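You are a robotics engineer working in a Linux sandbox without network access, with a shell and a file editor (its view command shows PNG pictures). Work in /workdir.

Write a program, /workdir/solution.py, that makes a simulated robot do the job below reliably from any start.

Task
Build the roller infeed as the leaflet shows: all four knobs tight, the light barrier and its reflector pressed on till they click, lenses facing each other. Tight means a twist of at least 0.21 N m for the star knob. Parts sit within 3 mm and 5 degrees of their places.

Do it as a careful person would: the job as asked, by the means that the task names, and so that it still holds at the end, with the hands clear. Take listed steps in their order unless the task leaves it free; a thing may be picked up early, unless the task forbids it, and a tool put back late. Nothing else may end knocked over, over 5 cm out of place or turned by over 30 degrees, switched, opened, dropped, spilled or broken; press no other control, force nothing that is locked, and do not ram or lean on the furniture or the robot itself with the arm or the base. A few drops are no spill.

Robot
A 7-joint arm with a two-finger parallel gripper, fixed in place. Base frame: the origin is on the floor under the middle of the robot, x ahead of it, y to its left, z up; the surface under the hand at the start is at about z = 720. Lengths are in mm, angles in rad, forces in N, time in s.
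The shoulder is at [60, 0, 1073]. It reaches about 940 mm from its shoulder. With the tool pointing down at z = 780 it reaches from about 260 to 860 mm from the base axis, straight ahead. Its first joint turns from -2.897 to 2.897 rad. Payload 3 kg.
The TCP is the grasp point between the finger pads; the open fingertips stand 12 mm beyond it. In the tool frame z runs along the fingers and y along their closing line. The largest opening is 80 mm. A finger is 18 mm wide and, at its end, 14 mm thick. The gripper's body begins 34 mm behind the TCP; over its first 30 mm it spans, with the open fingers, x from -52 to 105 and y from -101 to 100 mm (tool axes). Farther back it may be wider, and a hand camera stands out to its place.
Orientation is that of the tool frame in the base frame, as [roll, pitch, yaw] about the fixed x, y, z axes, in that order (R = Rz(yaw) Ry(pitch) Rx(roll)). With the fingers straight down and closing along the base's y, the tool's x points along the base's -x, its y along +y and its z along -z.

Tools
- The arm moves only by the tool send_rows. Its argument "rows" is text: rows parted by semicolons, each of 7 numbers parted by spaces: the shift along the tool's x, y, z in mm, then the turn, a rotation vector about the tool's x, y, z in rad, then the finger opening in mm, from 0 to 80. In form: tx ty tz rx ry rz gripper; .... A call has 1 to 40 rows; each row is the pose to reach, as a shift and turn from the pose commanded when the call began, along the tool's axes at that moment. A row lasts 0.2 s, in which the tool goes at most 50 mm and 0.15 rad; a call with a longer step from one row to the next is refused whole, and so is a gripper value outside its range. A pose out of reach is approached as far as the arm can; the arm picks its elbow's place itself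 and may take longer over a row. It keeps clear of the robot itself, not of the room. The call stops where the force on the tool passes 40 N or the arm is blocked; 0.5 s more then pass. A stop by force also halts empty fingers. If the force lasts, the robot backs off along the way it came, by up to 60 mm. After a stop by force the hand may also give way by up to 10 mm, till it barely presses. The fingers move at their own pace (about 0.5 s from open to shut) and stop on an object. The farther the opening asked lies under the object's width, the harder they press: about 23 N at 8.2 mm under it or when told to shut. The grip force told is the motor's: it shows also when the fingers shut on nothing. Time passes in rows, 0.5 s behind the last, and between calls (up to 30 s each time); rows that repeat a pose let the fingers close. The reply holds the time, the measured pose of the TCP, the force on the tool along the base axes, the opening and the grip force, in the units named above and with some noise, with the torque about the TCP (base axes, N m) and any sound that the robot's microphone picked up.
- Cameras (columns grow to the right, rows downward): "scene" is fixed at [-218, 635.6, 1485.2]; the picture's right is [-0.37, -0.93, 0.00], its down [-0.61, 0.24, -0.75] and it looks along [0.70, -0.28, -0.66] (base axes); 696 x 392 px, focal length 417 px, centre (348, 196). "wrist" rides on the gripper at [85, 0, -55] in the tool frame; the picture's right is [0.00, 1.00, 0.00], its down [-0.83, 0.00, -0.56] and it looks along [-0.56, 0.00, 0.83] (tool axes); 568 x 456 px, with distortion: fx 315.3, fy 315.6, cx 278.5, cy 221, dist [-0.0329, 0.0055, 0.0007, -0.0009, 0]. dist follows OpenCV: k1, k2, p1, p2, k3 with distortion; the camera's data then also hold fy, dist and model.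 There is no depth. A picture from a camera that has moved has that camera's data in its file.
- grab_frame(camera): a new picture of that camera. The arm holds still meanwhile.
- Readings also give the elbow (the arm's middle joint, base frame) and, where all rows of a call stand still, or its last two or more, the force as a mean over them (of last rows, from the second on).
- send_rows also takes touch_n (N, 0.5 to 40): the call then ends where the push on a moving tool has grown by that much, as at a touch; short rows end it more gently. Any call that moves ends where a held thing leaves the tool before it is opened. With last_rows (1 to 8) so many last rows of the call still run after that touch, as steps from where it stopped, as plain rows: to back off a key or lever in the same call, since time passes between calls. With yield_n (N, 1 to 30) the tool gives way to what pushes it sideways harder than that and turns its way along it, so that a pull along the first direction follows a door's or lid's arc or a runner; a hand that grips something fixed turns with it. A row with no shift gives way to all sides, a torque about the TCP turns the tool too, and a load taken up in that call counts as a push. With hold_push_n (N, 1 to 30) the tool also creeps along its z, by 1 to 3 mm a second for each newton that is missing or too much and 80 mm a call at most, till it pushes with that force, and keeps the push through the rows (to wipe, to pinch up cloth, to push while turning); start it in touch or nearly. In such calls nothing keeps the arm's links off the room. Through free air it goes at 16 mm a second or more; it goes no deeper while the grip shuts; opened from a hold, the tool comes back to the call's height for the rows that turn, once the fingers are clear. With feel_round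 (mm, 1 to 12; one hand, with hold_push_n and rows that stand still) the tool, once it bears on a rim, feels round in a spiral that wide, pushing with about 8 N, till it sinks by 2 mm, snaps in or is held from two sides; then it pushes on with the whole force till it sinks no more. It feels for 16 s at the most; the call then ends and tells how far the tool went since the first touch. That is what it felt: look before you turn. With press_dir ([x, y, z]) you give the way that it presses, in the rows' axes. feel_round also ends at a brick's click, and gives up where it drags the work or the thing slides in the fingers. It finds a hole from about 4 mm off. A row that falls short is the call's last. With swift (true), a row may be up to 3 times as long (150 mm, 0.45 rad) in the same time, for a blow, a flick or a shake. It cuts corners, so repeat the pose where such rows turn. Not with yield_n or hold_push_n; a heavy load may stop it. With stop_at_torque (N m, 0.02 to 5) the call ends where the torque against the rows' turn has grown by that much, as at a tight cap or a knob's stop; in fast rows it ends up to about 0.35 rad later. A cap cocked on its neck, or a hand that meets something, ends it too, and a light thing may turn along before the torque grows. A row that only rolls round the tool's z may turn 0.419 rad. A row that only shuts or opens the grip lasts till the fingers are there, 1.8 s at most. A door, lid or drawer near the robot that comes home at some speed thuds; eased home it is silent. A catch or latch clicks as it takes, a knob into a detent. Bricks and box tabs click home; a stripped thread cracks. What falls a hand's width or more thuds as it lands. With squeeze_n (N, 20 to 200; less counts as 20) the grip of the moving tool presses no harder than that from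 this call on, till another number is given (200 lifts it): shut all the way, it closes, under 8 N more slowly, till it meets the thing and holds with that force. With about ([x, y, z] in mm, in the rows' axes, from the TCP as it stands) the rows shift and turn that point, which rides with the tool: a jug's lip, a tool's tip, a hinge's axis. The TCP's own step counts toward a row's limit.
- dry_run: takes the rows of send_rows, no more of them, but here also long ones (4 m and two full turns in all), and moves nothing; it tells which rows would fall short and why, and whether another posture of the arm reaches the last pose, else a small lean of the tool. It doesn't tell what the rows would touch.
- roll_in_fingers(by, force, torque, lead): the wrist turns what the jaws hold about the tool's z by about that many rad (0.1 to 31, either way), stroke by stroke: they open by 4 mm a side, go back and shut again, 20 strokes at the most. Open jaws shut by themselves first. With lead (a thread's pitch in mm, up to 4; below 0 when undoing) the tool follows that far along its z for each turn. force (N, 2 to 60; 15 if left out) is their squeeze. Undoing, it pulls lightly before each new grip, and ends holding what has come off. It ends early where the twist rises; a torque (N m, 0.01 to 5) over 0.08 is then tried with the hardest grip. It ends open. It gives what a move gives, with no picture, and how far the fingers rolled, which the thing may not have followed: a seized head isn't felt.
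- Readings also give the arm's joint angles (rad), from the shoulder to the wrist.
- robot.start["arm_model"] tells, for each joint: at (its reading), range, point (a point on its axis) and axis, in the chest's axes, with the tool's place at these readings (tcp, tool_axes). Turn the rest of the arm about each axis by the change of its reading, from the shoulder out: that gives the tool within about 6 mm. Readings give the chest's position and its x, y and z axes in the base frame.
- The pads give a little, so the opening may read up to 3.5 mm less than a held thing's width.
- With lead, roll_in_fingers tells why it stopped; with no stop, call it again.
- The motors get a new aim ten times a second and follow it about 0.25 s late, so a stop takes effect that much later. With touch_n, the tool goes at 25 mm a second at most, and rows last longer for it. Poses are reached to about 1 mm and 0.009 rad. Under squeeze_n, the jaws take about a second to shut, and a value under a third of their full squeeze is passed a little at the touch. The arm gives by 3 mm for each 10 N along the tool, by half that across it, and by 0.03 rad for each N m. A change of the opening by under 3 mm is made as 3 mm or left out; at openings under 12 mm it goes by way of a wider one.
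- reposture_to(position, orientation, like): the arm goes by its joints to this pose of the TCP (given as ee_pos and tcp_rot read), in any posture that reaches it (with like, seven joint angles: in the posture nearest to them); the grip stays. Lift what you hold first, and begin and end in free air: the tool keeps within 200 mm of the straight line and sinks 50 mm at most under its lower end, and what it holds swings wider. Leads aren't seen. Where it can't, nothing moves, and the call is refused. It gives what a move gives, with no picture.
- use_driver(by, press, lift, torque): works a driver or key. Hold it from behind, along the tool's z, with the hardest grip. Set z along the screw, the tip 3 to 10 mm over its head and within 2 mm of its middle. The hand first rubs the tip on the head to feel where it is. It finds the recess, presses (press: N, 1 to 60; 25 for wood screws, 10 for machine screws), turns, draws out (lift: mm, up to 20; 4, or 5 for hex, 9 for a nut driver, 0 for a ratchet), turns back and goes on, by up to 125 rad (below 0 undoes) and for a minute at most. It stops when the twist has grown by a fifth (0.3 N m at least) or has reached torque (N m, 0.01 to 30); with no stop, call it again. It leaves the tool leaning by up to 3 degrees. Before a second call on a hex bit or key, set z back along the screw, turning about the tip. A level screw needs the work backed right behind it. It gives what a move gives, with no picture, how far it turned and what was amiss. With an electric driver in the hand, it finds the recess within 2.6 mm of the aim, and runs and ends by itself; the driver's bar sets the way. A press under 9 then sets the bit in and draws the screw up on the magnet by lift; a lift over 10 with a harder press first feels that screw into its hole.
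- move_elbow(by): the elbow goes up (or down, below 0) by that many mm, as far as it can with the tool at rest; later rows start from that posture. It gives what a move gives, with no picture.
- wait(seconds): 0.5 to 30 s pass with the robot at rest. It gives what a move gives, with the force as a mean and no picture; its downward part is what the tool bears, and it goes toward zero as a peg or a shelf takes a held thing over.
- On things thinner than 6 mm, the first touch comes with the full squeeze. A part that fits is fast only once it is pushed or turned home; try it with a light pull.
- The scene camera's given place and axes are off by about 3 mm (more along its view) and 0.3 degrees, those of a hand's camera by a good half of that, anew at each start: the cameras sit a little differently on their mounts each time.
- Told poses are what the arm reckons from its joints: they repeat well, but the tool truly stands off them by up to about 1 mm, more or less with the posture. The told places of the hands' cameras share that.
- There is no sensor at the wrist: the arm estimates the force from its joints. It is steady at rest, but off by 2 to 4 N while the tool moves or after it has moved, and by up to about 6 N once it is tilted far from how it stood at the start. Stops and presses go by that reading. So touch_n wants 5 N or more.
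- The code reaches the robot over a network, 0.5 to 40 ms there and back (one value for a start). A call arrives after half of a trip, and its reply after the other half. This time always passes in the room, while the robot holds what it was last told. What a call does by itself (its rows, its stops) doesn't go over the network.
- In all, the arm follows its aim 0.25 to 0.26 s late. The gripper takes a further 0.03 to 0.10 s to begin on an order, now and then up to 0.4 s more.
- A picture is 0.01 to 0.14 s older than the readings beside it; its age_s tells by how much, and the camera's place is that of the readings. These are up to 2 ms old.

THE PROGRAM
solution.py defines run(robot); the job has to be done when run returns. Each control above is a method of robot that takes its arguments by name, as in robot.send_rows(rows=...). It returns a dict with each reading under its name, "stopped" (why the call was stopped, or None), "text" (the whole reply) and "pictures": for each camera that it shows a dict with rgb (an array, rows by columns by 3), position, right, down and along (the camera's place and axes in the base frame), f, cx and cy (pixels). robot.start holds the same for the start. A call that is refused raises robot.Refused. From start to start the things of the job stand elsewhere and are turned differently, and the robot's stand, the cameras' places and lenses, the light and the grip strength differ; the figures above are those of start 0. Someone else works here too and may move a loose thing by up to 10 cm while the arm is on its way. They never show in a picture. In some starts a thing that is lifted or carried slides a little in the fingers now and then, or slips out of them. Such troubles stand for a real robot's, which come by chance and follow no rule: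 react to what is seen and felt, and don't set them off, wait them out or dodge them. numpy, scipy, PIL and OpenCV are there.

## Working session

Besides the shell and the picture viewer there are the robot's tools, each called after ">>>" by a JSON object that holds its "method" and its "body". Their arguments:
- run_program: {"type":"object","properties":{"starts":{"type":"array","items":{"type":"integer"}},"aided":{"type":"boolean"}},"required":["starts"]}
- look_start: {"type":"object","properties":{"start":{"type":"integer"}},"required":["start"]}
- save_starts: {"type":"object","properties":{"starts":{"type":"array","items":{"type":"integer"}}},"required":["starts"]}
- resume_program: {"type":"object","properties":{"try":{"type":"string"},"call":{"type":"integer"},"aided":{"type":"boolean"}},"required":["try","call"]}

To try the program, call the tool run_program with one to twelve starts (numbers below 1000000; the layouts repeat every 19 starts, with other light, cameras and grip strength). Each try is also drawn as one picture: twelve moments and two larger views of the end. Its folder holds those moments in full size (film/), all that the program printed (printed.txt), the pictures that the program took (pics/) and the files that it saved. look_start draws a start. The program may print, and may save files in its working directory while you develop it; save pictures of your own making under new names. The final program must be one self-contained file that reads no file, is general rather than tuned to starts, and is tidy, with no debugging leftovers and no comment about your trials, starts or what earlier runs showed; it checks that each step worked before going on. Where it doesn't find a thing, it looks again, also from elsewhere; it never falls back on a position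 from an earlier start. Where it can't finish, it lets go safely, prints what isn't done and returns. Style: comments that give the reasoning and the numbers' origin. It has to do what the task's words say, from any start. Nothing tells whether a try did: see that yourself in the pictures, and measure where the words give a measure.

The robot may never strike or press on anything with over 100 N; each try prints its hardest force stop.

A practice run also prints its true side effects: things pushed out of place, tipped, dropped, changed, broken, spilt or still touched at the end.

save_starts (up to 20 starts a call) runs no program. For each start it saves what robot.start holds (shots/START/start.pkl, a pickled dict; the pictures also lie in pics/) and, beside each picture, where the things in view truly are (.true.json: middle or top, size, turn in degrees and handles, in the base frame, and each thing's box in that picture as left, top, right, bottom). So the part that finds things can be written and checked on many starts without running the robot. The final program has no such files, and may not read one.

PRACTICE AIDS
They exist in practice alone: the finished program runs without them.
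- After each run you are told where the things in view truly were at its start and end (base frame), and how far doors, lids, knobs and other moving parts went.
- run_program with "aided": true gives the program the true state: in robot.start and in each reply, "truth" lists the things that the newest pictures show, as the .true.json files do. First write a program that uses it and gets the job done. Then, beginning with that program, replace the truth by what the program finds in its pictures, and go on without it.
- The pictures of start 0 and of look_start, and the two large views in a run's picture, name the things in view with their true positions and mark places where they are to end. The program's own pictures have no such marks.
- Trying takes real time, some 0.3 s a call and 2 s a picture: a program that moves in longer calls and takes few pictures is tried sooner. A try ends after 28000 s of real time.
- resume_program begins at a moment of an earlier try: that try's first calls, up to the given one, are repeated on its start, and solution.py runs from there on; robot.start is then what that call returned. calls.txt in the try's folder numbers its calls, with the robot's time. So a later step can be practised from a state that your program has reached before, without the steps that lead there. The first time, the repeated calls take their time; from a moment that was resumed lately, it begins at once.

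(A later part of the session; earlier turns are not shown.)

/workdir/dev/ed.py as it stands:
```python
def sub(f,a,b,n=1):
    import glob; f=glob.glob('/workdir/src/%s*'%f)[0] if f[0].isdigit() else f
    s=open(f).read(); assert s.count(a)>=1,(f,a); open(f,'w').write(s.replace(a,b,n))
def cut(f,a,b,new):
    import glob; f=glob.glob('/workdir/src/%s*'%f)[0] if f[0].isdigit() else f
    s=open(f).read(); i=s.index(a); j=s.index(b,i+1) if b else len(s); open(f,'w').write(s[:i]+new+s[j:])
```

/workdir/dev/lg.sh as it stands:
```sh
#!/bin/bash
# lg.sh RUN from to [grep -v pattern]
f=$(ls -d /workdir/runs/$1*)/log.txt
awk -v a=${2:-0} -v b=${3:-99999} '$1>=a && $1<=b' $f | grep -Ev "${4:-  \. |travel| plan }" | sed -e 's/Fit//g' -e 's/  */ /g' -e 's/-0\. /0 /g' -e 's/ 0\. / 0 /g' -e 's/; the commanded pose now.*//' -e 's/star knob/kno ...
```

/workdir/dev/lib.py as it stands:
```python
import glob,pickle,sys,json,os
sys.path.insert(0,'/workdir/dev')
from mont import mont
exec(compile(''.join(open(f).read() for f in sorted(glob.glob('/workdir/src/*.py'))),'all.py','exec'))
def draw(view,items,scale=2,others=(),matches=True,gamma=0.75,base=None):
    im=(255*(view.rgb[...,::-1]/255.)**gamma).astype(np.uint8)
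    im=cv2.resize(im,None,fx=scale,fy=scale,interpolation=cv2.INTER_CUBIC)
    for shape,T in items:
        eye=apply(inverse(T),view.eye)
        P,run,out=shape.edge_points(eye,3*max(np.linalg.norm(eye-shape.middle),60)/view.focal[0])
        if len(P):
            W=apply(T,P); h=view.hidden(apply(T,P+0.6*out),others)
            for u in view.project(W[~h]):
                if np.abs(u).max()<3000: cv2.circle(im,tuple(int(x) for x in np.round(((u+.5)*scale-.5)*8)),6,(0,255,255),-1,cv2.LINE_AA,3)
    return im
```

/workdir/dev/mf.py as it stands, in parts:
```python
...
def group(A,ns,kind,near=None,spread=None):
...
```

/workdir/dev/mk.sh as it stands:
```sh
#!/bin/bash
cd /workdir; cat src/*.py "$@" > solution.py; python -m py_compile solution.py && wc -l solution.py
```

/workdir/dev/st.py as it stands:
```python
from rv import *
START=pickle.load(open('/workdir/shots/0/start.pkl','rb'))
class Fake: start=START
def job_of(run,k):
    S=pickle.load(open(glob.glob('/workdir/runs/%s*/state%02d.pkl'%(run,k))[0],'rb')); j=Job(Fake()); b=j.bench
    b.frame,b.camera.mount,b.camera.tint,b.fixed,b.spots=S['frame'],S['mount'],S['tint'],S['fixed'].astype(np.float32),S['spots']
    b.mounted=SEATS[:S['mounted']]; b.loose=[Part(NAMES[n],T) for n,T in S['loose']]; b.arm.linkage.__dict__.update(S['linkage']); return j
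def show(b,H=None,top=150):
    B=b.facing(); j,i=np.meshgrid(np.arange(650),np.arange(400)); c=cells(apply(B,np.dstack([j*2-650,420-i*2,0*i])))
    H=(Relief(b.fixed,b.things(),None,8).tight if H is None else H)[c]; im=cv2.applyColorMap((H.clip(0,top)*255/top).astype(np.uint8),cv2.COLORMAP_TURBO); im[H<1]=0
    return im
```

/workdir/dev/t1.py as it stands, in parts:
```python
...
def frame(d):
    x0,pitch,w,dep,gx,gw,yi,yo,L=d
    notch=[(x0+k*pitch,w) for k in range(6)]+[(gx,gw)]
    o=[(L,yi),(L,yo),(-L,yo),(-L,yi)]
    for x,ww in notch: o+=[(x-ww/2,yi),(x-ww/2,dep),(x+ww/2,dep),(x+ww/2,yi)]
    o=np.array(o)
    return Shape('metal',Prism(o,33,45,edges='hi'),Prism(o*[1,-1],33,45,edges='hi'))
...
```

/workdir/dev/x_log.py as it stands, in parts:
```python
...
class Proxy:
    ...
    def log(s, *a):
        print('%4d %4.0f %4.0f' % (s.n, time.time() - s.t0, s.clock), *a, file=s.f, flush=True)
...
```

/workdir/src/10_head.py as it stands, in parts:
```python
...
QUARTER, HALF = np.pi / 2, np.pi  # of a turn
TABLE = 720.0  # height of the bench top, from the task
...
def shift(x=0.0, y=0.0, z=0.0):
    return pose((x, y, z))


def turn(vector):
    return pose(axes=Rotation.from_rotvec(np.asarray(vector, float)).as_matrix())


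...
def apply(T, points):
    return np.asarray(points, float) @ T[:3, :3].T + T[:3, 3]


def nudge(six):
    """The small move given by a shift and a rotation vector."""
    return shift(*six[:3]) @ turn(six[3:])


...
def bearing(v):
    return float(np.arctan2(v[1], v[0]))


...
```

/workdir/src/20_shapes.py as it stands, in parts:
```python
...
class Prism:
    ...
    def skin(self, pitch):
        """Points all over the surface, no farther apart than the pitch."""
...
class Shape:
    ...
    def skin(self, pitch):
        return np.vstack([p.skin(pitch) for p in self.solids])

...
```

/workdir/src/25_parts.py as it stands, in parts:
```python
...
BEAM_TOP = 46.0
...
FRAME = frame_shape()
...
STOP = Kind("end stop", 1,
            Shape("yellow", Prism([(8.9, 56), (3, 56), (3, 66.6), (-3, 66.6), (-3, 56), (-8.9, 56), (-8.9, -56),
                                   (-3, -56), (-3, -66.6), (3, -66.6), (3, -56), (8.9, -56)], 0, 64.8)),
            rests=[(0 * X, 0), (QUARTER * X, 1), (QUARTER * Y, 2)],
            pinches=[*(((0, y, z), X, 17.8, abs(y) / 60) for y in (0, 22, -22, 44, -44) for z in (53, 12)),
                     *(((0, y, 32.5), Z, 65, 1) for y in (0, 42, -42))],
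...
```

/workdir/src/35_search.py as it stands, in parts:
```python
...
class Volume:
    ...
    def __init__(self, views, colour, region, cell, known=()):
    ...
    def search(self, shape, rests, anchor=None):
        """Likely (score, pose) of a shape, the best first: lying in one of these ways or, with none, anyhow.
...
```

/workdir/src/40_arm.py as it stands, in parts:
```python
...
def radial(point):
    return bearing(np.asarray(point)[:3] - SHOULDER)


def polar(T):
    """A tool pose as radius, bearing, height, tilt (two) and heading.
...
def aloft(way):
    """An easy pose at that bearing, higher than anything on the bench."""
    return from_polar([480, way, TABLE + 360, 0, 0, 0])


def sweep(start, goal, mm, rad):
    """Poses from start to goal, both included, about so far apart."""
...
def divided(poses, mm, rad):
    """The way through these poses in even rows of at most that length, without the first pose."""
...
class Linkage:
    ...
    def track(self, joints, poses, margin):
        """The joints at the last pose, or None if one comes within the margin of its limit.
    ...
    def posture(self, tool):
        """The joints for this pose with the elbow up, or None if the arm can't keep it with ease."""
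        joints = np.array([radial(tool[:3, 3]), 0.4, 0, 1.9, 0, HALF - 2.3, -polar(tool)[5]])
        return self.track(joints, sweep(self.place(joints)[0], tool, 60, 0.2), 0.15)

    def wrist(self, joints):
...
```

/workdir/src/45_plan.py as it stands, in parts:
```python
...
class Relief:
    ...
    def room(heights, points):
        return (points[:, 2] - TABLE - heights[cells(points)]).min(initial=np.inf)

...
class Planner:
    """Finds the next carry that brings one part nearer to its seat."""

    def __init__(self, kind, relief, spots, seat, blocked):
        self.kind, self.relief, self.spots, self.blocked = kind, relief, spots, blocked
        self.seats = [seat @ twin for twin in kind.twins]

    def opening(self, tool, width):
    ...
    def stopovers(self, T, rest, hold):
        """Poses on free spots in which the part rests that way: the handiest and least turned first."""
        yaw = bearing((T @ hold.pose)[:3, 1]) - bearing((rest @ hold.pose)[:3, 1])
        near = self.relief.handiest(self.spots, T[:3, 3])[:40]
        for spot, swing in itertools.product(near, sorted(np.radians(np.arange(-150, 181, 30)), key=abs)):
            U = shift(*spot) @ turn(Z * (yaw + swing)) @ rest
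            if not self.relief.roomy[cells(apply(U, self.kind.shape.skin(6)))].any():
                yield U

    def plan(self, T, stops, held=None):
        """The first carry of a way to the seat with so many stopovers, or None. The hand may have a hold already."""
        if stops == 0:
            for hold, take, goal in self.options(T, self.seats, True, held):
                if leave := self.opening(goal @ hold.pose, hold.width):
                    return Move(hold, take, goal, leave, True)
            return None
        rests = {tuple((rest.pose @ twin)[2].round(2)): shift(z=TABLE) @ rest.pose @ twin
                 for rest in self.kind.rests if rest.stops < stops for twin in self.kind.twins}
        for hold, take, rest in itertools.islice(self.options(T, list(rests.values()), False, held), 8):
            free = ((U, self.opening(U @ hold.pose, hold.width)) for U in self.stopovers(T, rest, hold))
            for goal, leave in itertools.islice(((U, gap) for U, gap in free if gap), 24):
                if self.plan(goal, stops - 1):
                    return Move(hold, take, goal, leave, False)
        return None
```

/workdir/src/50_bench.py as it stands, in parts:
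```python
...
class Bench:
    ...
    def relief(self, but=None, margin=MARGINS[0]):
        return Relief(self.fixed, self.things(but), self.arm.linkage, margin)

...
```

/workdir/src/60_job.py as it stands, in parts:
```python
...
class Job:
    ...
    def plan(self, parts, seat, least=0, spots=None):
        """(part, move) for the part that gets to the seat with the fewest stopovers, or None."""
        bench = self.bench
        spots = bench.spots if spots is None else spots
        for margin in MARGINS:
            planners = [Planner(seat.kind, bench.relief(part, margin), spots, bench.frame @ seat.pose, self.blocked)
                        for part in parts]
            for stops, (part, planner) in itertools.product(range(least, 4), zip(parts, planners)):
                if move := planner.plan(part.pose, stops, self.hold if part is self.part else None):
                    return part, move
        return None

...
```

```bash
cd /workdir; dev/mk.sh >/dev/null; cd dev; cat > t60.py <<'E'
from st import *
j=job_of('037_start109',6); b=j.bench; L=b.arm.linkage
print(L.range.T)
for six in ([439.43,338.86,918.96,2.39,1.94,-0.12],[538.66,212.45,933.51,-2.45,-1.87,-0.12],[574.12,429.62,918.78,2.39,1.94,-0.12],[659.3,-221.12,918.92,3.08,0.48,-0.16],[462.18,-216.12,933.56,-3.06,-0.59,-0.15],[360.62,532.26,785.53,-1.99,-2.41,-0.01]):
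    G=nudge(np.array(six)); A=aloft(radial(G[:3,3])); q=L.posture(A)
    print(polar(G),'post',L.posture(G))
    rows=divided(sweep(A,G,10,0.06),40,0.12); print('   ',L.track(q,rows,-1))
E
python t60.py; cat sv.py | head -30
```

```text
[[-2.86 -1.73 -2.86  0.47 -2.86 -0.58 -3.65]
 [ 2.86  1.73  2.86  3.04  2.86  3.12  2.08]]
[508.72   0.73 918.96  -0.06   0.08   3.78] post [ 0.76  0.15 -0.02  2.3  -0.08  0.78 -3.71]
    [ 0.81  0.15 -0.07  2.3  -0.07  0.78 -3.71]
[523.69   0.42 933.51   0.07  -0.06  -2.26] post [0.37 0.11 0.03 2.35 0.12 0.63 2.15]
    [0.35 0.11 0.06 2.35 0.12 0.63 2.15]
[669.99   0.7  918.78  -0.06   0.08   3.81] post [ 0.72  0.57 -0.02  1.63 -0.06  1.02 -3.76]
    [ 0.54  0.58  0.2   1.63 -0.2   1.03 -3.68]
[638.79  -0.35 918.92  -0.07   0.08   3.8 ] post [-0.32  0.48 -0.02  1.78 -0.07  0.96 -3.75]
    [-0.48  0.49  0.16  1.78 -0.17  0.97 -3.68]
[456.57  -0.49 933.56   0.08  -0.06  -2.27] post [-0.53 -0.07  0.03  2.57  0.15  0.59  2.14]
    [-0.66 -0.07  0.15  2.57  0.16  0.59  2.13]
[611.29   1.06 785.53   0.01  -0.01   3.85] post [ 1.05  0.63  0.01  1.97  0.02  0.53 -3.86]
    [ 0.81  0.65  0.24  1.96 -0.25  0.55 -3.69]
from lib import *
np.set_printoptions(suppress=True,precision=2,linewidth=200)
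def load(start):
    d=glob.glob('/workdir/runs/02[01]_start%d'%start)[0]
    return [pickle.load(open(f,'rb')) for f in sorted(glob.glob(d+'/view*.pkl'))]
NAMES={k.name:k for k in KINDS}
def truth_pose(t):
    c=np.array(t['centre'],float); y=np.radians(t['yaw']); n=t['name']
    if n=='roller': return shift(*c)@turn(Z*y)
    if n in('roller frame','guide rail','end stop'): return shift(c[0],c[1],TABLE)@turn(Z*y)
    if n=='star knob': y-=np.pi/2
    return shift(*c)@turn(Z*y)@turn(X*np.pi/2)@shift(0,0,-20.8)
def all_truth(P):
    out=[]
    for p in P:
        for t in p['truth']:
            if not any(u['name']==t['name'] and np.linalg.norm(np.subtract(u['centre'],t['centre']))<10 for u in out): out.append(t)
    return out
if __name__=='__main__':
    P=load(int(sys.argv[1])); idx=eval(sys.argv[2])
    ims=[np.asarray(P[i]['rgb'])[...,2::-1] for i in idx]
    while len(ims)%3: ims.append(ims[0]*0)
    cv2.imwrite('/workdir/v/a.png',np.vstack([np.hstack(ims[k:k+3]) for k in range(0,len(ims),3)]))
```

```bash
cd /workdir/dev; cat > /tmp/e.py <<'E'
from ed import *
sub('40','''        joints = np.array([radial(tool[:3, 3]), 0.4, 0, 1.9, 0, HALF - 2.3, -polar(tool)[5]])
''','''        joints = np.array([radial(tool[:3, 3]), 0.4, 0, 1.9, 0, HALF - 2.3, -polar(tool)[5]])
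        joints = joints.clip(self.range[:, 0] + 0.17, self.range[:, 1] - 0.17)
''')
sub('45','''    def __init__(self, kind, relief, spots, seat, blocked):
        self.kind, self.relief, self.spots, self.blocked = kind, relief, spots, blocked
        self.seats = [seat @ twin for twin in kind.twins]
''','''    def __init__(self, seat, frame, relief, spots, blocked):
        self.kind, self.frame, self.relief, self.spots, self.blocked = seat.kind, frame, relief, spots, blocked
        self.seats = [frame @ seat.pose @ twin for twin in seat.kind.twins]
''')
sub('45','''        yaw = bearing((T @ hold.pose)[:3, 1]) - bearing((rest @ hold.pose)[:3, 1])
''','''        if self.kind is STOP and abs(rest[2, 1]) > 0.9:
            yield from self.leanings(rest)
            return
        yaw = bearing((T @ hold.pose)[:3, 1]) - bearing((rest @ hold.pose)[:3, 1])
''')
sub('45','''    def plan(self, T, stops, held=None):''','''    def leanings(self, rest):
        """On its narrow tongue the end stop would topple, so it is leaned on the side of the frame."""
        tilt = 0.1  # twice what tips it, and little enough that its foot doesn't slide
        foot = FRAME.corners[:, 1].max() + STOP.shape.corners[:, 0].max() + tilt * BEAM_TOP + 1.5
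        for x, side, way in itertools.product((0, 50, -50, 100, -100), (0, HALF), (QUARTER, -QUARTER)):
            U = (self.frame @ turn(Z * side) @ shift(x, foot) @ turn(X * tilt)
                 @ turn(Z * (way - bearing(rest[:3, 0]))) @ shift(z=-TABLE) @ rest)
            if self.relief.room(self.relief.tight, apply(U, STOP.shape.skin(3))) > -2:
                yield U

    def plan(self, T, stops, held=None):''')
sub('60','''            planners = [Planner(seat.kind, bench.relief(part, margin), spots, bench.frame @ seat.pose, self.blocked)
                        for part in parts]
''','''            planners = [Planner(seat, bench.frame, bench.relief(part, margin), spots, self.blocked) for part in parts]
''')
E
PYTHONPATH=. python /tmp/e.py; cd ..; grep -n "FILL\|DROPPED\|left the tool" runs/037_start115/log.txt | sed -e 's/  */ /g' | cut -c1-120; cat runs/037_start115/printed.txt | cut -c1-150 | uniq -c
```

```text
48: 56 145 68 === FILL seat0 roller
76: 72 176 118 === FILL seat1 roller
105: 89 199 145 === FILL seat2 roller
134: 106 219 173 === FILL seat3 roller
163: 123 241 200 === FILL seat4 roller
192: 140 261 229 === FILL seat5 roller
221: 157 284 258 === FILL seat6 end stop
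240: 167 296 275 DROPPED end stop [ 600. -168. 846.]
527: 326 571 619 === FILL seat7 guide rail
557: 344 604 652 === FILL seat8 guide rail
573: 353 617 670 . send 12 [416.9, -42.3, 792.9] F [-1.5, -0.9, 0.7] Tz -0.11 gap 0.0 q3 0.36 stopped in row 5: the held
574: 353 617 670 DROPPED guide rail [417. -42. 793.]
620: 379 663 729 === FILL seat9 star knob
664: 405 701 778 DROPPED star knob [682. 24. 850.]
804: 513 971 1050 === FILL seat10 star knob
1010: 666 1192 1384 === FILL seat11 star knob
1159: 781 1378 1641 === FILL seat12 star knob
      1 end stop: dropped for the test
      2 end stop: how it sits in the fingers can't be told
      1 end stop: it had to be put down anyhow
      1 end stop: the arm doesn't reach along that way
      4 end stop: it didn't stay as it was set down
      1 guide rail: dropped for the test
      1 star knob: dropped for the test
      1 star knob: it has turned in the fingers
      1 star knob: it had to be put down anyhow
      1 star knob: the arm doesn't reach along that way
      1 star knob: stopped in row 2: the force on the tool passed its limit at 40 N (the readings are from after the stop); the commanded pose is now the meas
      1 star knob: the hand has no room to take it
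      2 star knob: the jaws didn't close on it as they should
      1 star knob: the hand has no room to take it
      2 star knob: the jaws didn't close on it as they should
      1 star knob: the hand has no room to take it
      1 star knob: the jaws didn't close on it as they should
      5 star knob: the hand has no room to take it
      2 star knob: the jaws didn't close on it as they should
      1 Stopped: no try with the star knob worked.
      1 Not mounted: star knob, reflector, light barrier.
      1 calls 1061 real 1915 sim 2412 {'grab': 164, 'send': 1165, 'repo': 29}
```

```bash
cd /workdir; W=215 dev/lg.sh 037_start115 167 226 "travel|  \. send [0-9]+ +\[|confirm \[(star|guide|refl|light)" | head -60
```

```text
167 DROPPED end stop [ 600. -168. 846.]
168 . send 6 {'touch_n': 15} [600.4, -168.1, 881.1] F [-0.4, -0.7, -1.1] Tz 0.05 gap 37.8 q3 0.09 
175 review [[v171 v173 v175]]  7
175 find_missing [[v171 v173 v175] [[ 600.3 -168.4 720. 0 0. 0 ] [480 480 72]]] -> True [(0.79/501) (0.32/90)]x12 missing []; last [('knob@[ 692.2 -388.4 732.1]', array([0 , 0.98, 0.21]), 'truth off [ 0.2 -0.4 -1.9]
175 search [[ 600.3 -168.4 845.8]]  
175 plan [[] seat6]  
175 plan [[end stop@[ 617.2 -229.8 728.9]] seat6] -> [end stop@[ 617.2 -229.8 728.9] Move(hold [-10. -42. 32.5 -1.21 1.21 -1.21] w65 take 80 leave 80 goal [ 603.39 -228.28 728.9 1.06 1.3 -1.06] lean 0 stop)] 
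175 plan [[end stop@[ 617.2 -229.8 728.9]] seat6] -> [end stop@[ 617.2 -229.8 728.9] Move(hold [-10. -42. 32.5 -1.21 1.21 -1.21] w65 take 80 leave 80 goal [ 603.39 -228.28 728.9 1.06 1.3 -1.06] lean 0 stop)] 
177 confirm [end stop@[ 616.8 -229.9 728.9] [v177]] -> True [(0.70/263) (0.67/260)]x7 moved [0 -0.37 -0.02 0 0 0 ] truth off [-0.2 -0.9 -0.1] yaw 23.0 tilt 90
177 plan [[end stop@[ 616.8 -229.9 728.9]] seat6] -> [end stop@[ 616.8 -229.9 728.9] Move(hold [-10. -42. 32.5 -1.21 1.21 -1.21] w65 take 80 leave 80 goal [ 603.43 -228.27 728.9 1.06 1.3 -1.06] lean 0 stop)] 
179 confirm [end stop@[ 617.3 -229.6 728.9] [v177 v179]] -> True [(0.74/536) (0.76/274)]x7 moved [0 0.41 -0.17 0 0 0 ] truth off [ 0.3 -0.6 -0.1] yaw 23.0 tilt 90
180 . send 8 {'touch_n': 8} [575.7, -238.4, 739.1] F [0.5, -0.7, -0.4] Tz -0.01 gap 79.9 q3 -0.04 
181 . send 3 {'squeeze_n': 200} [575.6, -238.4, 739.1] F [0.8, -0.3, 0.1] Tz 0.03 gap 65.7 q3 -0.04 
182 . send 4 {'touch_n': 12} [576.4, -238.0, 753.0] F [-0.8, -1.0, -1.0] Tz -0.12 gap 65.7 q3 -0.04 
182 lift [14 Move(hold [-10. -42. 32.5 -1.21 1.21 -1.21] w65 take 80 leave 80 goal [ 603.43 -228.27 728.9 1.06 1.3 -1.06] lean 0 stop)] -> True 
184 see_hold [v184]  [(0.57/221) (0.57/219)]x12 slid [-0.24 -0.08 -0.44 0 0.01 0 ] truth off [ 1. -0.1 0.2] yaw 23.0 tilt 90
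185 . send 5 {'touch_n': 15} [568.3, -268.3, 747.1] F [0.0, -1.0, -1.8] Tz -0.15 gap 65.7 q3 -0.04 
186 see_hold [v186] RAISED Setback("how it sits in the fingers can't be told") [(0.49/231) (0.41/233) (0.53/221) (0.52/221)]
186 plan [[end stop@[ 610.2 -259.6 737.5]] seat6 0] -> [end stop@[ 610.2 -259.6 737.5] Move(hold [ -9.74 -42.74 32.42 -1.21 1.2 -1.2 ] w65 take None leave 80 goal [ 603.44 -228.27 728.9 1.06 1.3 -1.06] lean 0 stop)]
188 see_hold [v188] RAISED Setback("how it sits in the fingers can't be told") [(0.53/220) (0.25/278) (0.55/220) (0.51/219)]
192 plan [[end stop@[ 576.7 78.1 1070.1]] seat6 0]  
194 . send 18 {'touch_n': 8} [520.4, -259.6, 739.2] F [-0.6, -1.3, -0.7] Tz -0.11 gap 65.7 q3 -0.08 stopped in row 16: touch
197 confirm [end stop@[ 558.4 -277.2 728.9] [v197]] -> True [(0.70/275) (0.73/274)]x7 moved [ 0.23 -0.75 0.04 0 0. 0.01] truth off [-0.6 -0.2 -0.1] yaw 150.0 tilt 90
198 . send 6 {'touch_n': 15} [519.6, -259.7, 809.3] F [0.6, -0.9, -1.8] Tz 0.05 gap 79.7 q3 -0.12 
203 search [[ 572.72 -248.06 729.12]] RAISED Setback("the arm doesn't reach along that way") []
204 . send 6 {'touch_n': 15} [509.3, -166.5, 1115.5] F [-0.8, -2.1, -1.6] Tz -0.02 gap 79.7 q3 -0.06 
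210 . repo 1 [608.2, -290.7, 933.5] F [0.2, -0.9, -0.4] Tz -0.12 gap 79.7 q3 -0.02 
211 confirm [end stop@[ 558.9 -277.4 728.9] [v206 v208 v211]] -> True [(0.77/513) (0.75/164)]x7 moved [ 0.01 0.54 0.04 0 0 0 ] truth off [-0.1 -0.4 -0.1] yaw 150.0 tilt 90
211 review [[v206 v208 v211]]  9
211 find_missing [[v206 v208 v211] [[ 572.72 -248.06 720. 0 0. 0 ] [480 480 72]]] -> True missing []; last [('knob@[ 692.4 -388.3 732.1]', array([0 , 0.98, 0.21]), 'truth off [ 0.4 -0.3 -1.9] yaw 156.0 tilt 77')]
211 search [[ 572.72 -248.06 729.12]]  
211 plan [[] seat6]  
211 plan [[end stop@[ 558.9 -277.4 728.9]] seat6] -> [end stop@[ 558.9 -277.4 728.9] Move(hold [-10.39 36. 32.5 -1.41 0.82 -0.82] w65 take 80 leave 80 goal [ 612.27 -257.11 786.6 -1.17 -1.27 1.27] lean 60 stop)] 
211 plan [[end stop@[ 558.9 -277.4 728.9]] seat6] -> [end stop@[ 558.9 -277.4 728.9] Move(hold [-10.39 36. 32.5 -1.41 0.82 -0.82] w65 take 80 leave 80 goal [ 612.27 -257.11 786.6 -1.17 -1.27 1.27] lean 60 stop)] 
213 . repo 1 [543.1, -269.9, 832.9] F [-0.5, -2.4, -0.5] Tz -0.09 gap 79.7 q3 -0.01 
214 confirm [end stop@[ 558.3 -277.4 728.9] [v214]] -> True [(0.79/263) (0.74/260)]x7 moved [0 -0.49 0.18 0 0 0 ] truth off [-0.7 -0.4 -0.1] yaw 150.0 tilt 90
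214 plan [[end stop@[ 558.3 -277.4 728.9]] seat6] -> [end stop@[ 558.3 -277.4 728.9] Move(hold [-10.39 36. 32.5 -1.41 0.82 -0.82] w65 take 80 leave 80 goal [ 612.27 -257.11 786.6 -1.17 -1.27 1.27] lean 60 stop)] 
216 confirm [end stop@[ 558.6 -277.3 728.8] [v214 v216]] -> True [(0.72/613) (0.71/356)]x7 moved [ 0.07 0.25 -0.16 0 0. 0 ] truth off [-0.4 -0.3 -0.2] yaw 150.0 tilt 90
217 . send 9 {'touch_n': 8} [591.0, -293.1, 738.4] F [0.7, 0.7, -1.2] Tz 0.0 gap 79.7 q3 0.09 
218 . send 3 {'squeeze_n': 200} [590.9, -293.1, 738.5] F [-0.3, 0.1, -1.3] Tz 0.0 gap 65.9 q3 0.09 
219 . send 4 {'touch_n': 12} [591.0, -293.0, 753.1] F [-0.1, -0.6, -2.7] Tz -0.03 gap 65.9 q3 0.10 
219 lift [14 Move(hold [-10.39 36. 32.5 -1.41 0.82 -0.82] w65 take 80 leave 80 goal [ 612.27 -257.11 786.6 -1.17 -1.27 1.27] lean 60 stop)] -> True 
221 see_hold [v221]  [(0.80/252) (0.79/255)]x2 slid [-0.68 -0.04 -0.72 0 0 0 ] truth off [-0.4 -1. -0.1] yaw -85.0 tilt 90
222 . send 2 {'touch_n': 15} [580.2, -268.8, 758.4] F [-2.3, -0.1, -0.3] Tz -0.18 gap 65.9 q3 0.39 
223 see_hold [v223]  [(0.79/256) (0.78/258)]x2 slid [-0.06 0.06 -0.09 0 0 0 ] truth off [-0.4 -1.2 -0.8] yaw -85.0 tilt 90
224 . send 2 {'touch_n': 15} [580.2, -268.8, 758.5] F [-2.2, -0.1, -0.2] Tz -0.17 gap 65.9 q3 0.39 
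225 . send 8 {'touch_n': 6} [580.6, -268.8, 750.2] F [-2.8, 0.0, 0.4] Tz -0.26 gap 65.9 q3 0.39 stopped in row 7: touch
225 lower [[ 612.27 -257.11 786.6 -1.17 -1.27 1.27] 1.50]  off [-0.33 0.6 0.07 0 0 0. ]
```

```bash
cd /workdir; W=215 dev/lg.sh 037_start115 781 900 "travel|  \. send [0-9]+ +\[|confirm \[(guide|refl|light)|plan \[\[\]" | head -70
```

```text
781 === FILL seat12 knob
781 plan [[knob@[637.2 -3. 774.7]] seat12]  
781 plan [[knob@[637.2 -3. 774.7]] seat12]  
781 plan [[knob@[637.2 -3. 774.7]] seat12]  
784 confirm [knob@[636.9 -3.7 774.7] [v784]] -> True [(0.59/86) (0.61/88)]x6 moved [ 0.64 -0.13 -0.42 0 0. 0.01] truth off [-0.1 0.3 -0.3] yaw -86.0 tilt 37
784 plan [[knob@[636.9 -3.7 774.7]] seat12]  
784 plan [[knob@[666.2 -9.7 774.7]] seat12] -> [knob@[666.2 -9.7 774.7] Move(hold [ 1.9 0.62 38.46 2.92 0.46 -0.78] w31 take 47 leave 47 goal [ 610. -260. 720. 0 0 -1.83] lean 30 stop)] 
787 . send 9 {'touch_n': 8} [637.2, -4.6, 813.5] F [-0.1, -2.2, 1.3] Tz -0.11 gap 0.0 q3 0.28 
788 . send 19 {'hold_push_n': 10} [661.2, -9.0, 805.9] F [-13.0, -0.5, 14.1] Tz -0.03 gap 0.0 q3 0.27 
791 . send 6 {'touch_n': 15} [663.7, -9.3, 841.1] F [-1.2, -2.0, -1.7] Tz 0.0 gap 10.1 q3 0.29 stops so far: 1, the hardest at 40 N
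798 confirm [knob@[636.9 -3.7 774.7] [v794 v796 v798]] -> False [(0.33/178) (0.41/71)]x6 moved [0. 0 0. 0 0. 0.] truth off [-7.1 8.3 12.7] yaw -47.0 tilt 8
798 review [[v794 v796 v798]]  2
798 find_missing [[v794 v796 v798] [[637.24 -3.01 720. 0 0. 0 ] [480 480 72]]] -> False [(0.24/96) (0.12/51)]x24 missing ['knob']; last [('light barrier@[ 523.6 -372.7 729.8]', array([-0., 1., 0.]), 'truth off [-0.4
798 find_missing [[v794 v796 v798] [[605.38 -27.23 720. 0 0 -1.6 ] [390 220 120]]] -> False [(0.29/151) (0.26/114)]x72 missing ['knob']; last [('light barrier@[ 523.6 -372.7 729.8]', array([-0., 1., 0.]), 'truth off
798 find_missing [[v794 v796 v798] [[637.24 -3.01 720. 0 0. 0 ] [420 420 120]]] -> False [(0.35/162) (0.18/50)]x53 missing ['knob']; last [('light barrier@[ 523.6 -372.7 729.8]', array([-0., 1., 0.]), 'truth off [-0
810 . repo 1 [469.9, 371.6, 1039.9] F [-0.3, -2.6, -0.8] Tz -0.41 gap 79.9 q3 0.03 stops so far: 1, the hardest at 40 N
815 . repo 1 [457.0, -22.9, 1040.0] F [-0.9, -2.2, -1.4] Tz -0.31 gap 79.9 q3 -0.00 stops so far: 1, the hardest at 40 N
820 . repo 1 [448.0, -416.9, 1040.5] F [-0.5, -1.3, 0.1] Tz -0.23 gap 79.9 q3 -0.04 stops so far: 1, the hardest at 40 N
821 review [[v800 v802 v804 v806]]  2
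821 find_missing [[v800 v802 v804 v806] [[574.32 -66.19 720. 0 0 -1.6 ] [1150 720 72]]] -> False [(0.19/88) (0.28/80)]x24 missing ['knob']; last [('light barrier@[ 524. -371.6 729.8]', array([-0., 1., 0.]), 'truth o
827 . repo 1 [658.8, -13.1, 933.5] F [-0.6, -1.4, -1.1] Tz -0.23 gap 79.9 q3 0.04 stops so far: 1, the hardest at 40 N
828 review [[v823 v825 v828]]  2
828 find_missing [[v823 v825 v828] [[605.38 -27. 720. 0 0. 0 ] [480 480 72]]] -> False [(0.32/143) (0.25/60)]x23 missing ['knob']; last [('light barrier@[ 524.1 -371.6 729.8]', array([-0., 1., 0.]), 'truth off [ 0.1
828 find_missing [[v823 v825 v828] [[605.62 -27.07 720. 0 0 -1.6 ] [390 220 120]]] -> False [(0.23/195) (0.37/129)]x48 missing ['knob']; last [('light barrier@[ 524.1 -371.6 729.8]', array([-0., 1., 0.]), 'truth off
828 find_missing [[v823 v825 v828] [[605.38 -27. 720. 0 0. 0 ] [420 420 120]]] -> True [(0.32/198) (0.22/51)]x82 missing []; last [('knob@[644.6 -11.2 761.1]', array([0.09, 0.11, 0.99]), 'truth off [ 0.6 0.8 -0.9] y
828 search [[637.24 -3.01 774.65]]  
828 plan [[knob@[644.6 -11.2 761.1]] seat12]  
828 plan [[knob@[644.6 -11.2 761.1]] seat12]  
828 plan [[knob@[644.6 -11.2 761.1]] seat12]  
830 . repo 1 [627.1, -10.1, 865.2] F [0.7, -1.7, -1.2] Tz -0.14 gap 79.9 q3 -0.01 stops so far: 1, the hardest at 40 N
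831 confirm [knob@[644.5 -11.1 761.1] [v831]] -> True [(0.64/81) (0.57/79)]x6 moved [ 0.13 0.09 -0.02 0 0 0 ] truth off [ 0.5 0.9 -0.9] yaw -47.0 tilt 8
831 plan [[knob@[644.5 -11.1 761.1]] seat12]  
831 plan [[knob@[649.8 18.4 761.1]] seat12] -> [knob@[649.8 18.4 761.1] Move(hold [ 0 1.55 40.8 2.08 2.08 -0.27] w31 take 37 leave 47 goal [ 610. -260. 720. 0 0. 2.44] lean 15 stop)] 
834 . send 9 {'touch_n': 8} [639.1, -5.6, 795.3] F [-1.3, -2.4, -0.7] Tz 0.08 gap 0.0 q3 0.46 stops so far: 1, the hardest at 40 N
835 . send 19 {'hold_push_n': 10} [640.7, 0.6, 794.8] F [-1.1, -1.7, 0.8] Tz -0.22 gap 0.0 q3 0.46 stops so far: 2, the hardest at 40 N stopped in row 11: the force on the tool passed its limit at 40 N (the readings
838 . send 6 {'touch_n': 15} [640.8, 0.6, 864.5] F [0.1, -1.8, -0.9] Tz -0.1 gap 10.1 q3 0.56 stops so far: 2, the hardest at 40 N
840 . repo 1 [708.0, 54.1, 918.9] F [-0.7, -1.6, -1.2] Tz -0.15 gap 10.1 q3 0.43 stops so far: 2, the hardest at 40 N
846 confirm [knob@[647.3 -13.8 761.3] [v846 v844]] -> True [(0.67/83) (0.65/54)]x6 moved [-4.15 -4.48 0.93 -0.07 0.09 -0.12] truth off [-0.7 1.2 -0.7] yaw -55.0 tilt 0
846 review [[v842 v844 v846]]  3
846 find_missing [[v842 v844 v846] [[644.56 -11.22 720. 0 0. 0 ] [480 480 72]]] -> True missing []; last [('knob@[647.3 -13.8 761.3]', array([-0.01, 0.05, 1. ]), 'truth off [-0.7 1.2 -0.7] yaw -55.0 tilt 0')]
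846 search [[644.56 -11.22 761.1 ]]  
846 plan [[knob@[647.3 -13.8 761.3]] seat12]  
846 plan [[knob@[647.3 -13.8 761.3]] seat12]  
846 plan [[knob@[647.3 -13.8 761.3]] seat12]  
848 confirm [knob@[647.6 -14.3 762. ] [v848]] -> True [(0.72/82) (0.72/82)]x6 moved [-0.23 -1.16 0.67 -0.04 -0.01 -0.06] truth off [-0.4 0.7 0 ] yaw -55.0 tilt 0
848 plan [[knob@[647.6 -14.3 762. ]] seat12] -> [knob@[647.6 -14.3 762. ] Move(hold [ 0 0. 43. 0.49 -3.1 0 ] w31 take 47 leave 47 goal [527.62 -56.58 770.04 0 0 0.92] lean 0 SEAT)] 
850 confirm [knob@[647.8 -14.4 762. ] [v848 v850]] -> True [(0.67/170) (0.66/91)]x6 moved [-0.05 -0.16 0 0 0 0.01] truth off [-0.2 0.6 0 ] yaw -55.0 tilt 0
851 . send 9 {'touch_n': 8} [647.6, -14.0, 784.2] F [-0.2, -2.3, -1.2] Tz -0.19 gap 47.0 q3 0.10 stops so far: 2, the hardest at 40 N
852 . send 3 {'squeeze_n': 200} [649.1, -14.0, 784.3] F [3.6, 0.2, -3.5] Tz -0.05 gap 34.7 q3 0.10 stops so far: 2, the hardest at 40 N
854 . send 6 {'touch_n': 15} [648.2, -14.0, 819.0] F [0.8, -1.7, -1.7] Tz -0.11 gap 44.6 q3 0.12 stops so far: 2, the hardest at 40 N
856 . repo 1 [661.1, 39.7, 933.6] F [-0.1, -0.9, -0.9] Tz 0.06 gap 44.6 q3 0.02 stops so far: 2, the hardest at 40 N
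862 . repo 1 [698.4, -35.0, 933.6] F [-0.5, -2.3, -1.0] Tz -0.06 gap 79.7 q3 0.02 stops so far: 2, the hardest at 40 N
863 confirm [knob@[647.2 -14. 762. ] [v860 v858]] -> True [(0.78/93) (0.76/46)]x6 moved [ 0.15 0.68 -0.01 0 0 0.01] truth off [-0.8 0 0 ] yaw -55.0 tilt 0
863 review [[v858 v860 v863]]  3
863 find_missing [[v858 v860 v863] [[647.31 -13.8 720. 0 0. 0 ] [480 480 72]]] -> True missing []; last [('knob@[647.2 -14. 762. ]', array([-0.01, 0.01, 1. ]), 'truth off [-0.8 0 0 ] yaw -55.0 tilt 0')]
863 search [[647.31 -13.8 761.34]]  
863 plan [[knob@[647.2 -14. 762. ]] seat12] -> [knob@[647.2 -14. 762. ] Move(hold [ 0 0. 43. 3.1 0.49 0 ] w31 take 47 leave 47 goal [527.12 -56.48 770.05 0 0. 0.92] lean 0 SEAT)] 
863 plan [[knob@[647.2 -14. 762. ]] seat12] -> [knob@[647.2 -14. 762. ] Move(hold [ 0 0. 43. 3.1 0.49 0 ] w31 take 47 leave 47 goal [527.12 -56.48 770.05 0 0. 0.92] lean 0 SEAT)] 
865 . repo 1 [648.6, 3.5, 866.2] F [-0.8, -2.4, -1.1] Tz -0.11 gap 79.7 q3 0.03 stops so far: 2, the hardest at 40 N
866 confirm [knob@[647.4 -14.1 762. ] [v866]] -> True [(0.79/67) (0.70/67)]x6 moved [-0.03 -0.28 0 0. 0 0 ] truth off [-0.6 -0.1 0 ] yaw -55.0 tilt 0
866 plan [[knob@[647.4 -14.1 762. ]] seat12] -> [knob@[647.4 -14.1 762. ] Move(hold [ 0 0. 43. 3.1 0.49 0 ] w31 take 47 leave 47 goal [527.12 -56.48 770.05 0 0. 0.92] lean 0 SEAT)] 
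868 confirm [knob@[647.4 -14. 762. ] [v866 v868]] -> True [(0.76/157) (0.67/89)]x6 moved [ 0.07 0.07 0 0 0 0 ] truth off [-0.6 0 0 ] yaw -55.0 tilt 0
869 . send 9 {'touch_n': 8} [647.9, -14.2, 783.8] F [0.0, -1.7, -0.8] Tz -0.02 gap 46.6 q3 -0.02 stops so far: 2, the hardest at 40 N
870 . send 3 {'squeeze_n': 200} [649.0, -14.1, 784.2] F [4.9, -2.4, -2.1] Tz 0.01 gap 34.7 q3 -0.02 stops so far: 2, the hardest at 40 N
872 . send 6 {'touch_n': 15} [647.9, -14.5, 818.8] F [-0.3, -2.0, -0.9] Tz -0.1 gap 44.6 q3 -0.03 stops so far: 2, the hardest at 40 N
877 . repo 1 [646.8, -69.2, 933.7] F [-0.1, -2.5, -0.9] Tz -0.09 gap 79.7 q3 -0.04 stops so far: 2, the hardest at 40 N
880 confirm [knob@[646.6 -14. 762. ] [v878 v875]] -> True [(0.71/103) (0.65/57)]x6 moved [-0.22 0.74 -0.01 0 0 0.01] truth off [-0.4 0 0 ] yaw -55.0 tilt 0
880 review [[v875 v878 v880]]  3
880 find_missing [[v875 v878 v880] [[647.18 -13.98 720. 0 0. 0 ] [480 480 72]]] -> True missing []; last [('knob@[646.6 -14. 762. ]', array([-0.01, 0.01, 1. ]), 'truth off [-0.4 0 0 ] yaw -55.0 tilt 0')]
880 search [[647.18 -13.98 761.98]]  
```

```bash
cd /workdir/dev; python rv.py 037_start115 "[784,848,850,186,188,184]" 1.15
```

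```text
(no output)
```

View /workdir/v/a.png

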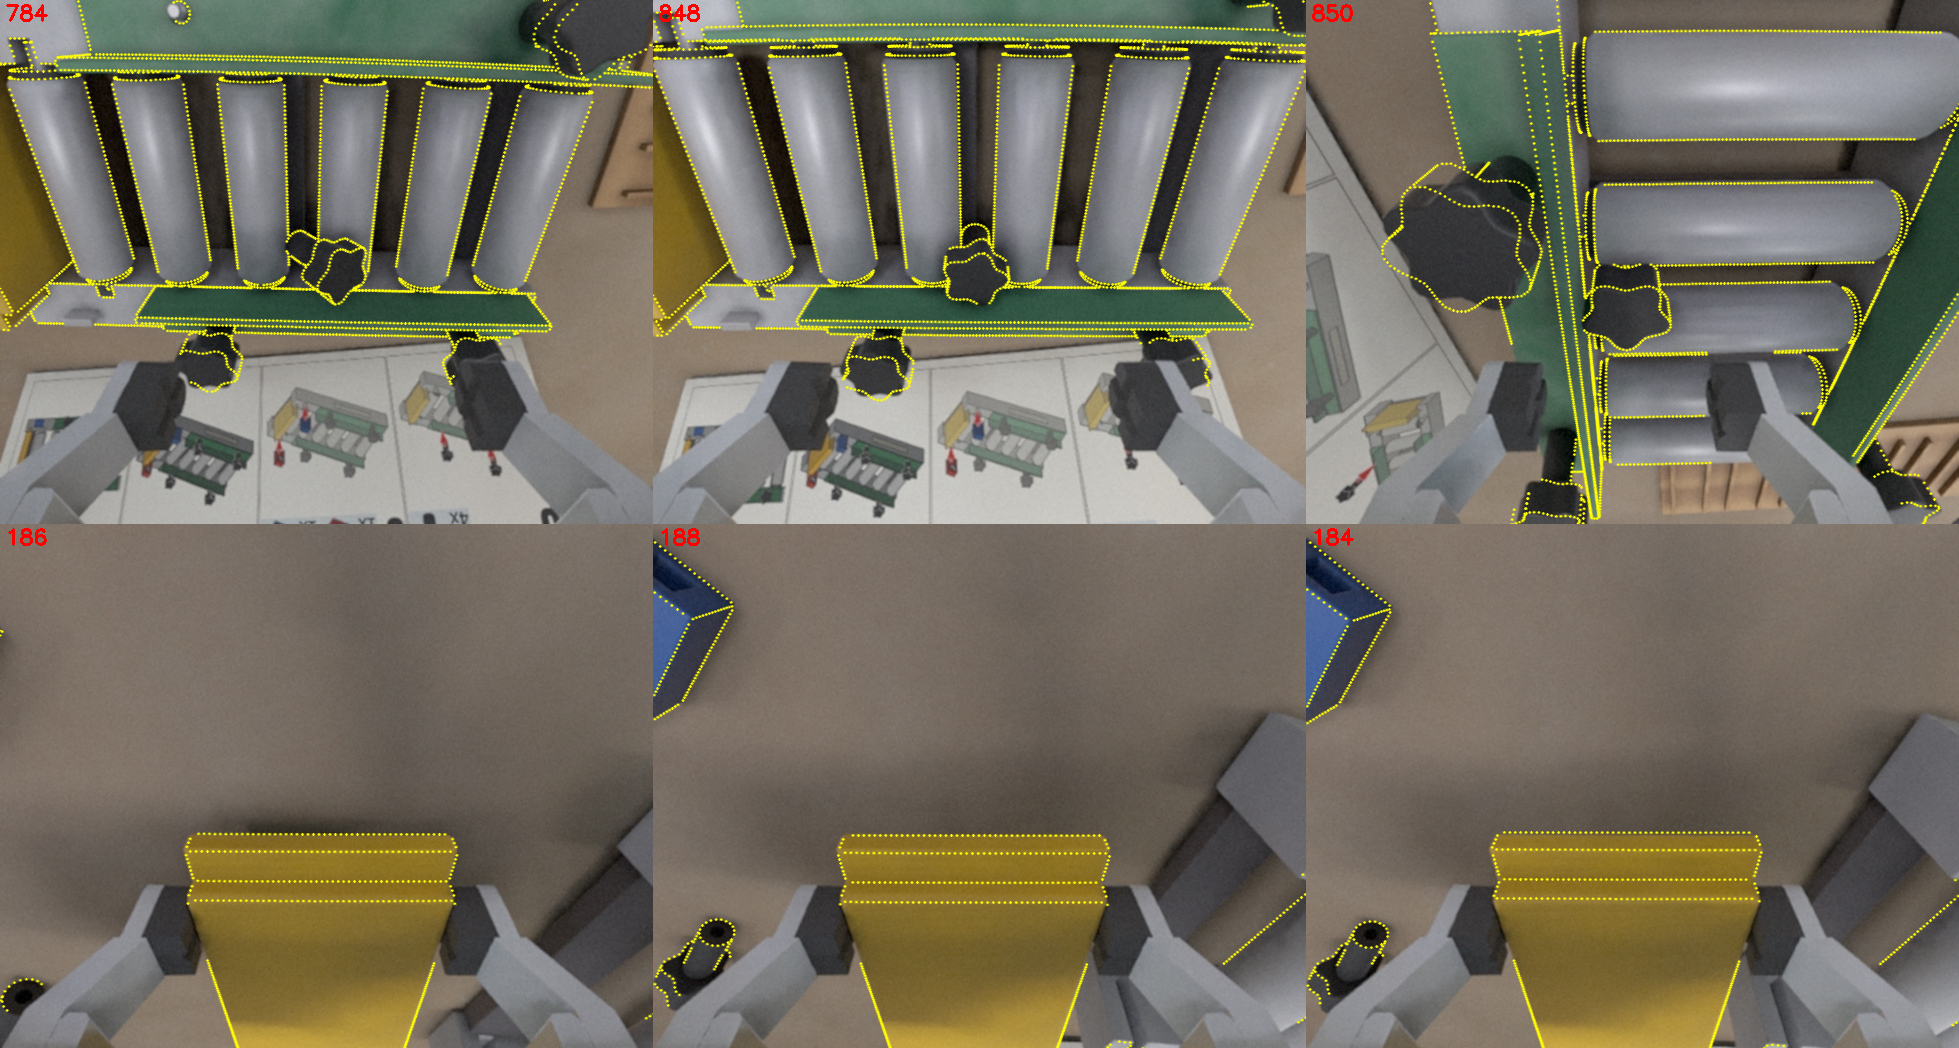

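```bash
cd /workdir; grep -h "see_hold.*RAISED" runs/0[23]*/log.txt | sed -e 's/  */ /g' -e 's/Fit//g' | cut -c1-170 | tail -30; python - <<'E'
import glob,re,collections,numpy as np
D=collections.defaultdict(list)
for f in glob.glob('/workdir/runs/03*/log.txt'):
    L=open(f).read().split('\n'); w=None
    for l in L:
        m=re.search(r'Move\(hold \[([^\]]*)\] w(\d+)',l)
        if m: w=(m.group(2))
        if "'squeeze_n': 200" in l:
            g=float(re.search(r'gap ([\d.]+)',l).group(1)); D[w].append(g)
for w,g in D.items(): print(w,len(g),np.percentile(g,[0,2,10,50,90,98,100]).round(1))
E
```

```text
 313 349 513 see_hold [v313] RAISED Setback("how it sits in the fingers can't be told") [(0.02/52) (0.03/66) (0.24/54) (0.27/55)]
 164 300 274 see_hold [v164] RAISED Setback("how it sits in the fingers can't be told") [(0.62/13) (0.06/35) (0.36/11) (0.40/10)]
 172 307 280 see_hold [v172] RAISED Setback("how it sits in the fingers can't be told") [(0.02/108) (0.02/45) (0.40/10) (0.40/10)]
 237 447 434 see_hold [v237] RAISED Setback("how it sits in the fingers can't be told") [(0.57/265) (0.21/285) (0.57/265) (0.57/266)]
 239 450 436 see_hold [v239] RAISED Setback("how it sits in the fingers can't be told") [(0.58/265) (0.18/258) (0.58/264) (0.57/263)]
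 229 481 446 see_hold [v229] RAISED Setback("how it sits in the fingers can't be told") [(0.50/219) (0.49/219) (0.49/219) (0.48/219)]
 231 489 454 see_hold [v231] RAISED Setback("how it sits in the fingers can't be told") [(0.56/219) (0.55/219) (0.55/219) (0.52/219)]
 242 524 540 see_hold [v242] RAISED Setback("how it sits in the fingers can't be told") [(0.04/200) (0.06/187) (0.02/171) (0.04/138)]
 186 331 314 see_hold [v186] RAISED Setback("how it sits in the fingers can't be told") [(0.49/231) (0.41/233) (0.53/221) (0.52/221)]
 188 335 317 see_hold [v188] RAISED Setback("how it sits in the fingers can't be told") [(0.53/220) (0.25/278) (0.55/220) (0.51/219)]
30 216 [29.  29.  29.1 29.2 29.4 32.4 33.5]
18 37 [17.6 17.6 17.8 17.8 18.  18.  18. ]
65 34 [65.7 65.7 65.8 65.8 66.  67.8 67.9]
4 71 [3.4 3.6 3.6 3.8 3.9 4.  4.8]
31 250 [30.6 30.7 30.8 31.  31.2 34.7 34.9]
41 21 [41.5 41.5 41.5 41.6 41.8 41.8 41.8]
42 10 [41.3 41.3 41.3 41.4 41.5 41.5 41.5]
26 98 [24.8 25.  25.1 25.3 25.6 25.6 25.7]
16 10 [14.8 14.9 15.1 15.6 15.6 15.6 15.6]
20 9 [19.4 19.4 19.5 19.5 19.7 19.7 19.7]
8 8 [7.2 7.2 7.3 7.4 7.6 7.6 7.6]
```

```bash
cd /workdir; grep -n "FILL\|DROPPED\|left the tool" runs/037_start114/log.txt | sed -e 's/  */ /g' | cut -c1-100; cat runs/037_start114/printed.txt | cut -c1-120 | uniq -c
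```

```text
45: 53 152 64 === FILL seat0 roller
74: 69 186 116 === FILL seat1 roller
92: 78 196 131 DROPPED roller [386. 510. 805.]
143: 105 236 183 === FILL seat2 roller
160: 114 248 200 DROPPED roller [497. 414. 821.]
493: 290 664 659 === FILL seat3 roller
523: 308 689 691 === FILL seat4 roller
553: 326 718 722 === FILL seat5 roller
571: 335 742 746 DROPPED roller [355. 441. 817.]
617: 362 777 801 === FILL seat6 end stop
636: 371 792 819 DROPPED end stop [726. 188. 830.]
1065: 589 1258 1374 === FILL seat7 guide rail
1098: 609 1279 1408 === FILL seat8 guide rail
1128: 627 1298 1439 === FILL seat9 star knob
1263: 737 1459 1686 === FILL seat10 star knob
1386: 835 1634 1914 === FILL seat11 star knob
1430: 861 1662 1957 DROPPED star knob [455. 408. 852.]
      2 roller: dropped for the test
      3 roller: the jaws didn't close on it as they should
      3 roller: it didn't go home
      2 roller: it met something on its way down
      1 roller: it didn't stay as it was set down
      1 roller: how it sits in the fingers can't be told
      1 roller: dropped for the test
      1 end stop: dropped for the test
      1 end stop: it met something on its way down
      1 end stop: it isn't where it was
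      1 end stop: the arm doesn't reach along that way
      1 end stop: it isn't where it was
      2 end stop: the hand has no room to take it
      1 end stop: the arm doesn't reach along that way
      1 end stop: it didn't stay as it was set down
      1 star knob: dropped for the test
      6 star knob: it isn't where it was
      1 star knob: the arm doesn't reach along that way
      2 star knob: it isn't where it was
      1 star knob: the arm doesn't reach along that way
      4 star knob: it isn't where it was
      1 Stopped: no try with the star knob worked.
      1 Not mounted: star knob, star knob, reflector, light barrier.
      1 calls 1009 real 1859 sim 2331 {'grab': 178, 'send': 975, 'repo': 38}
```

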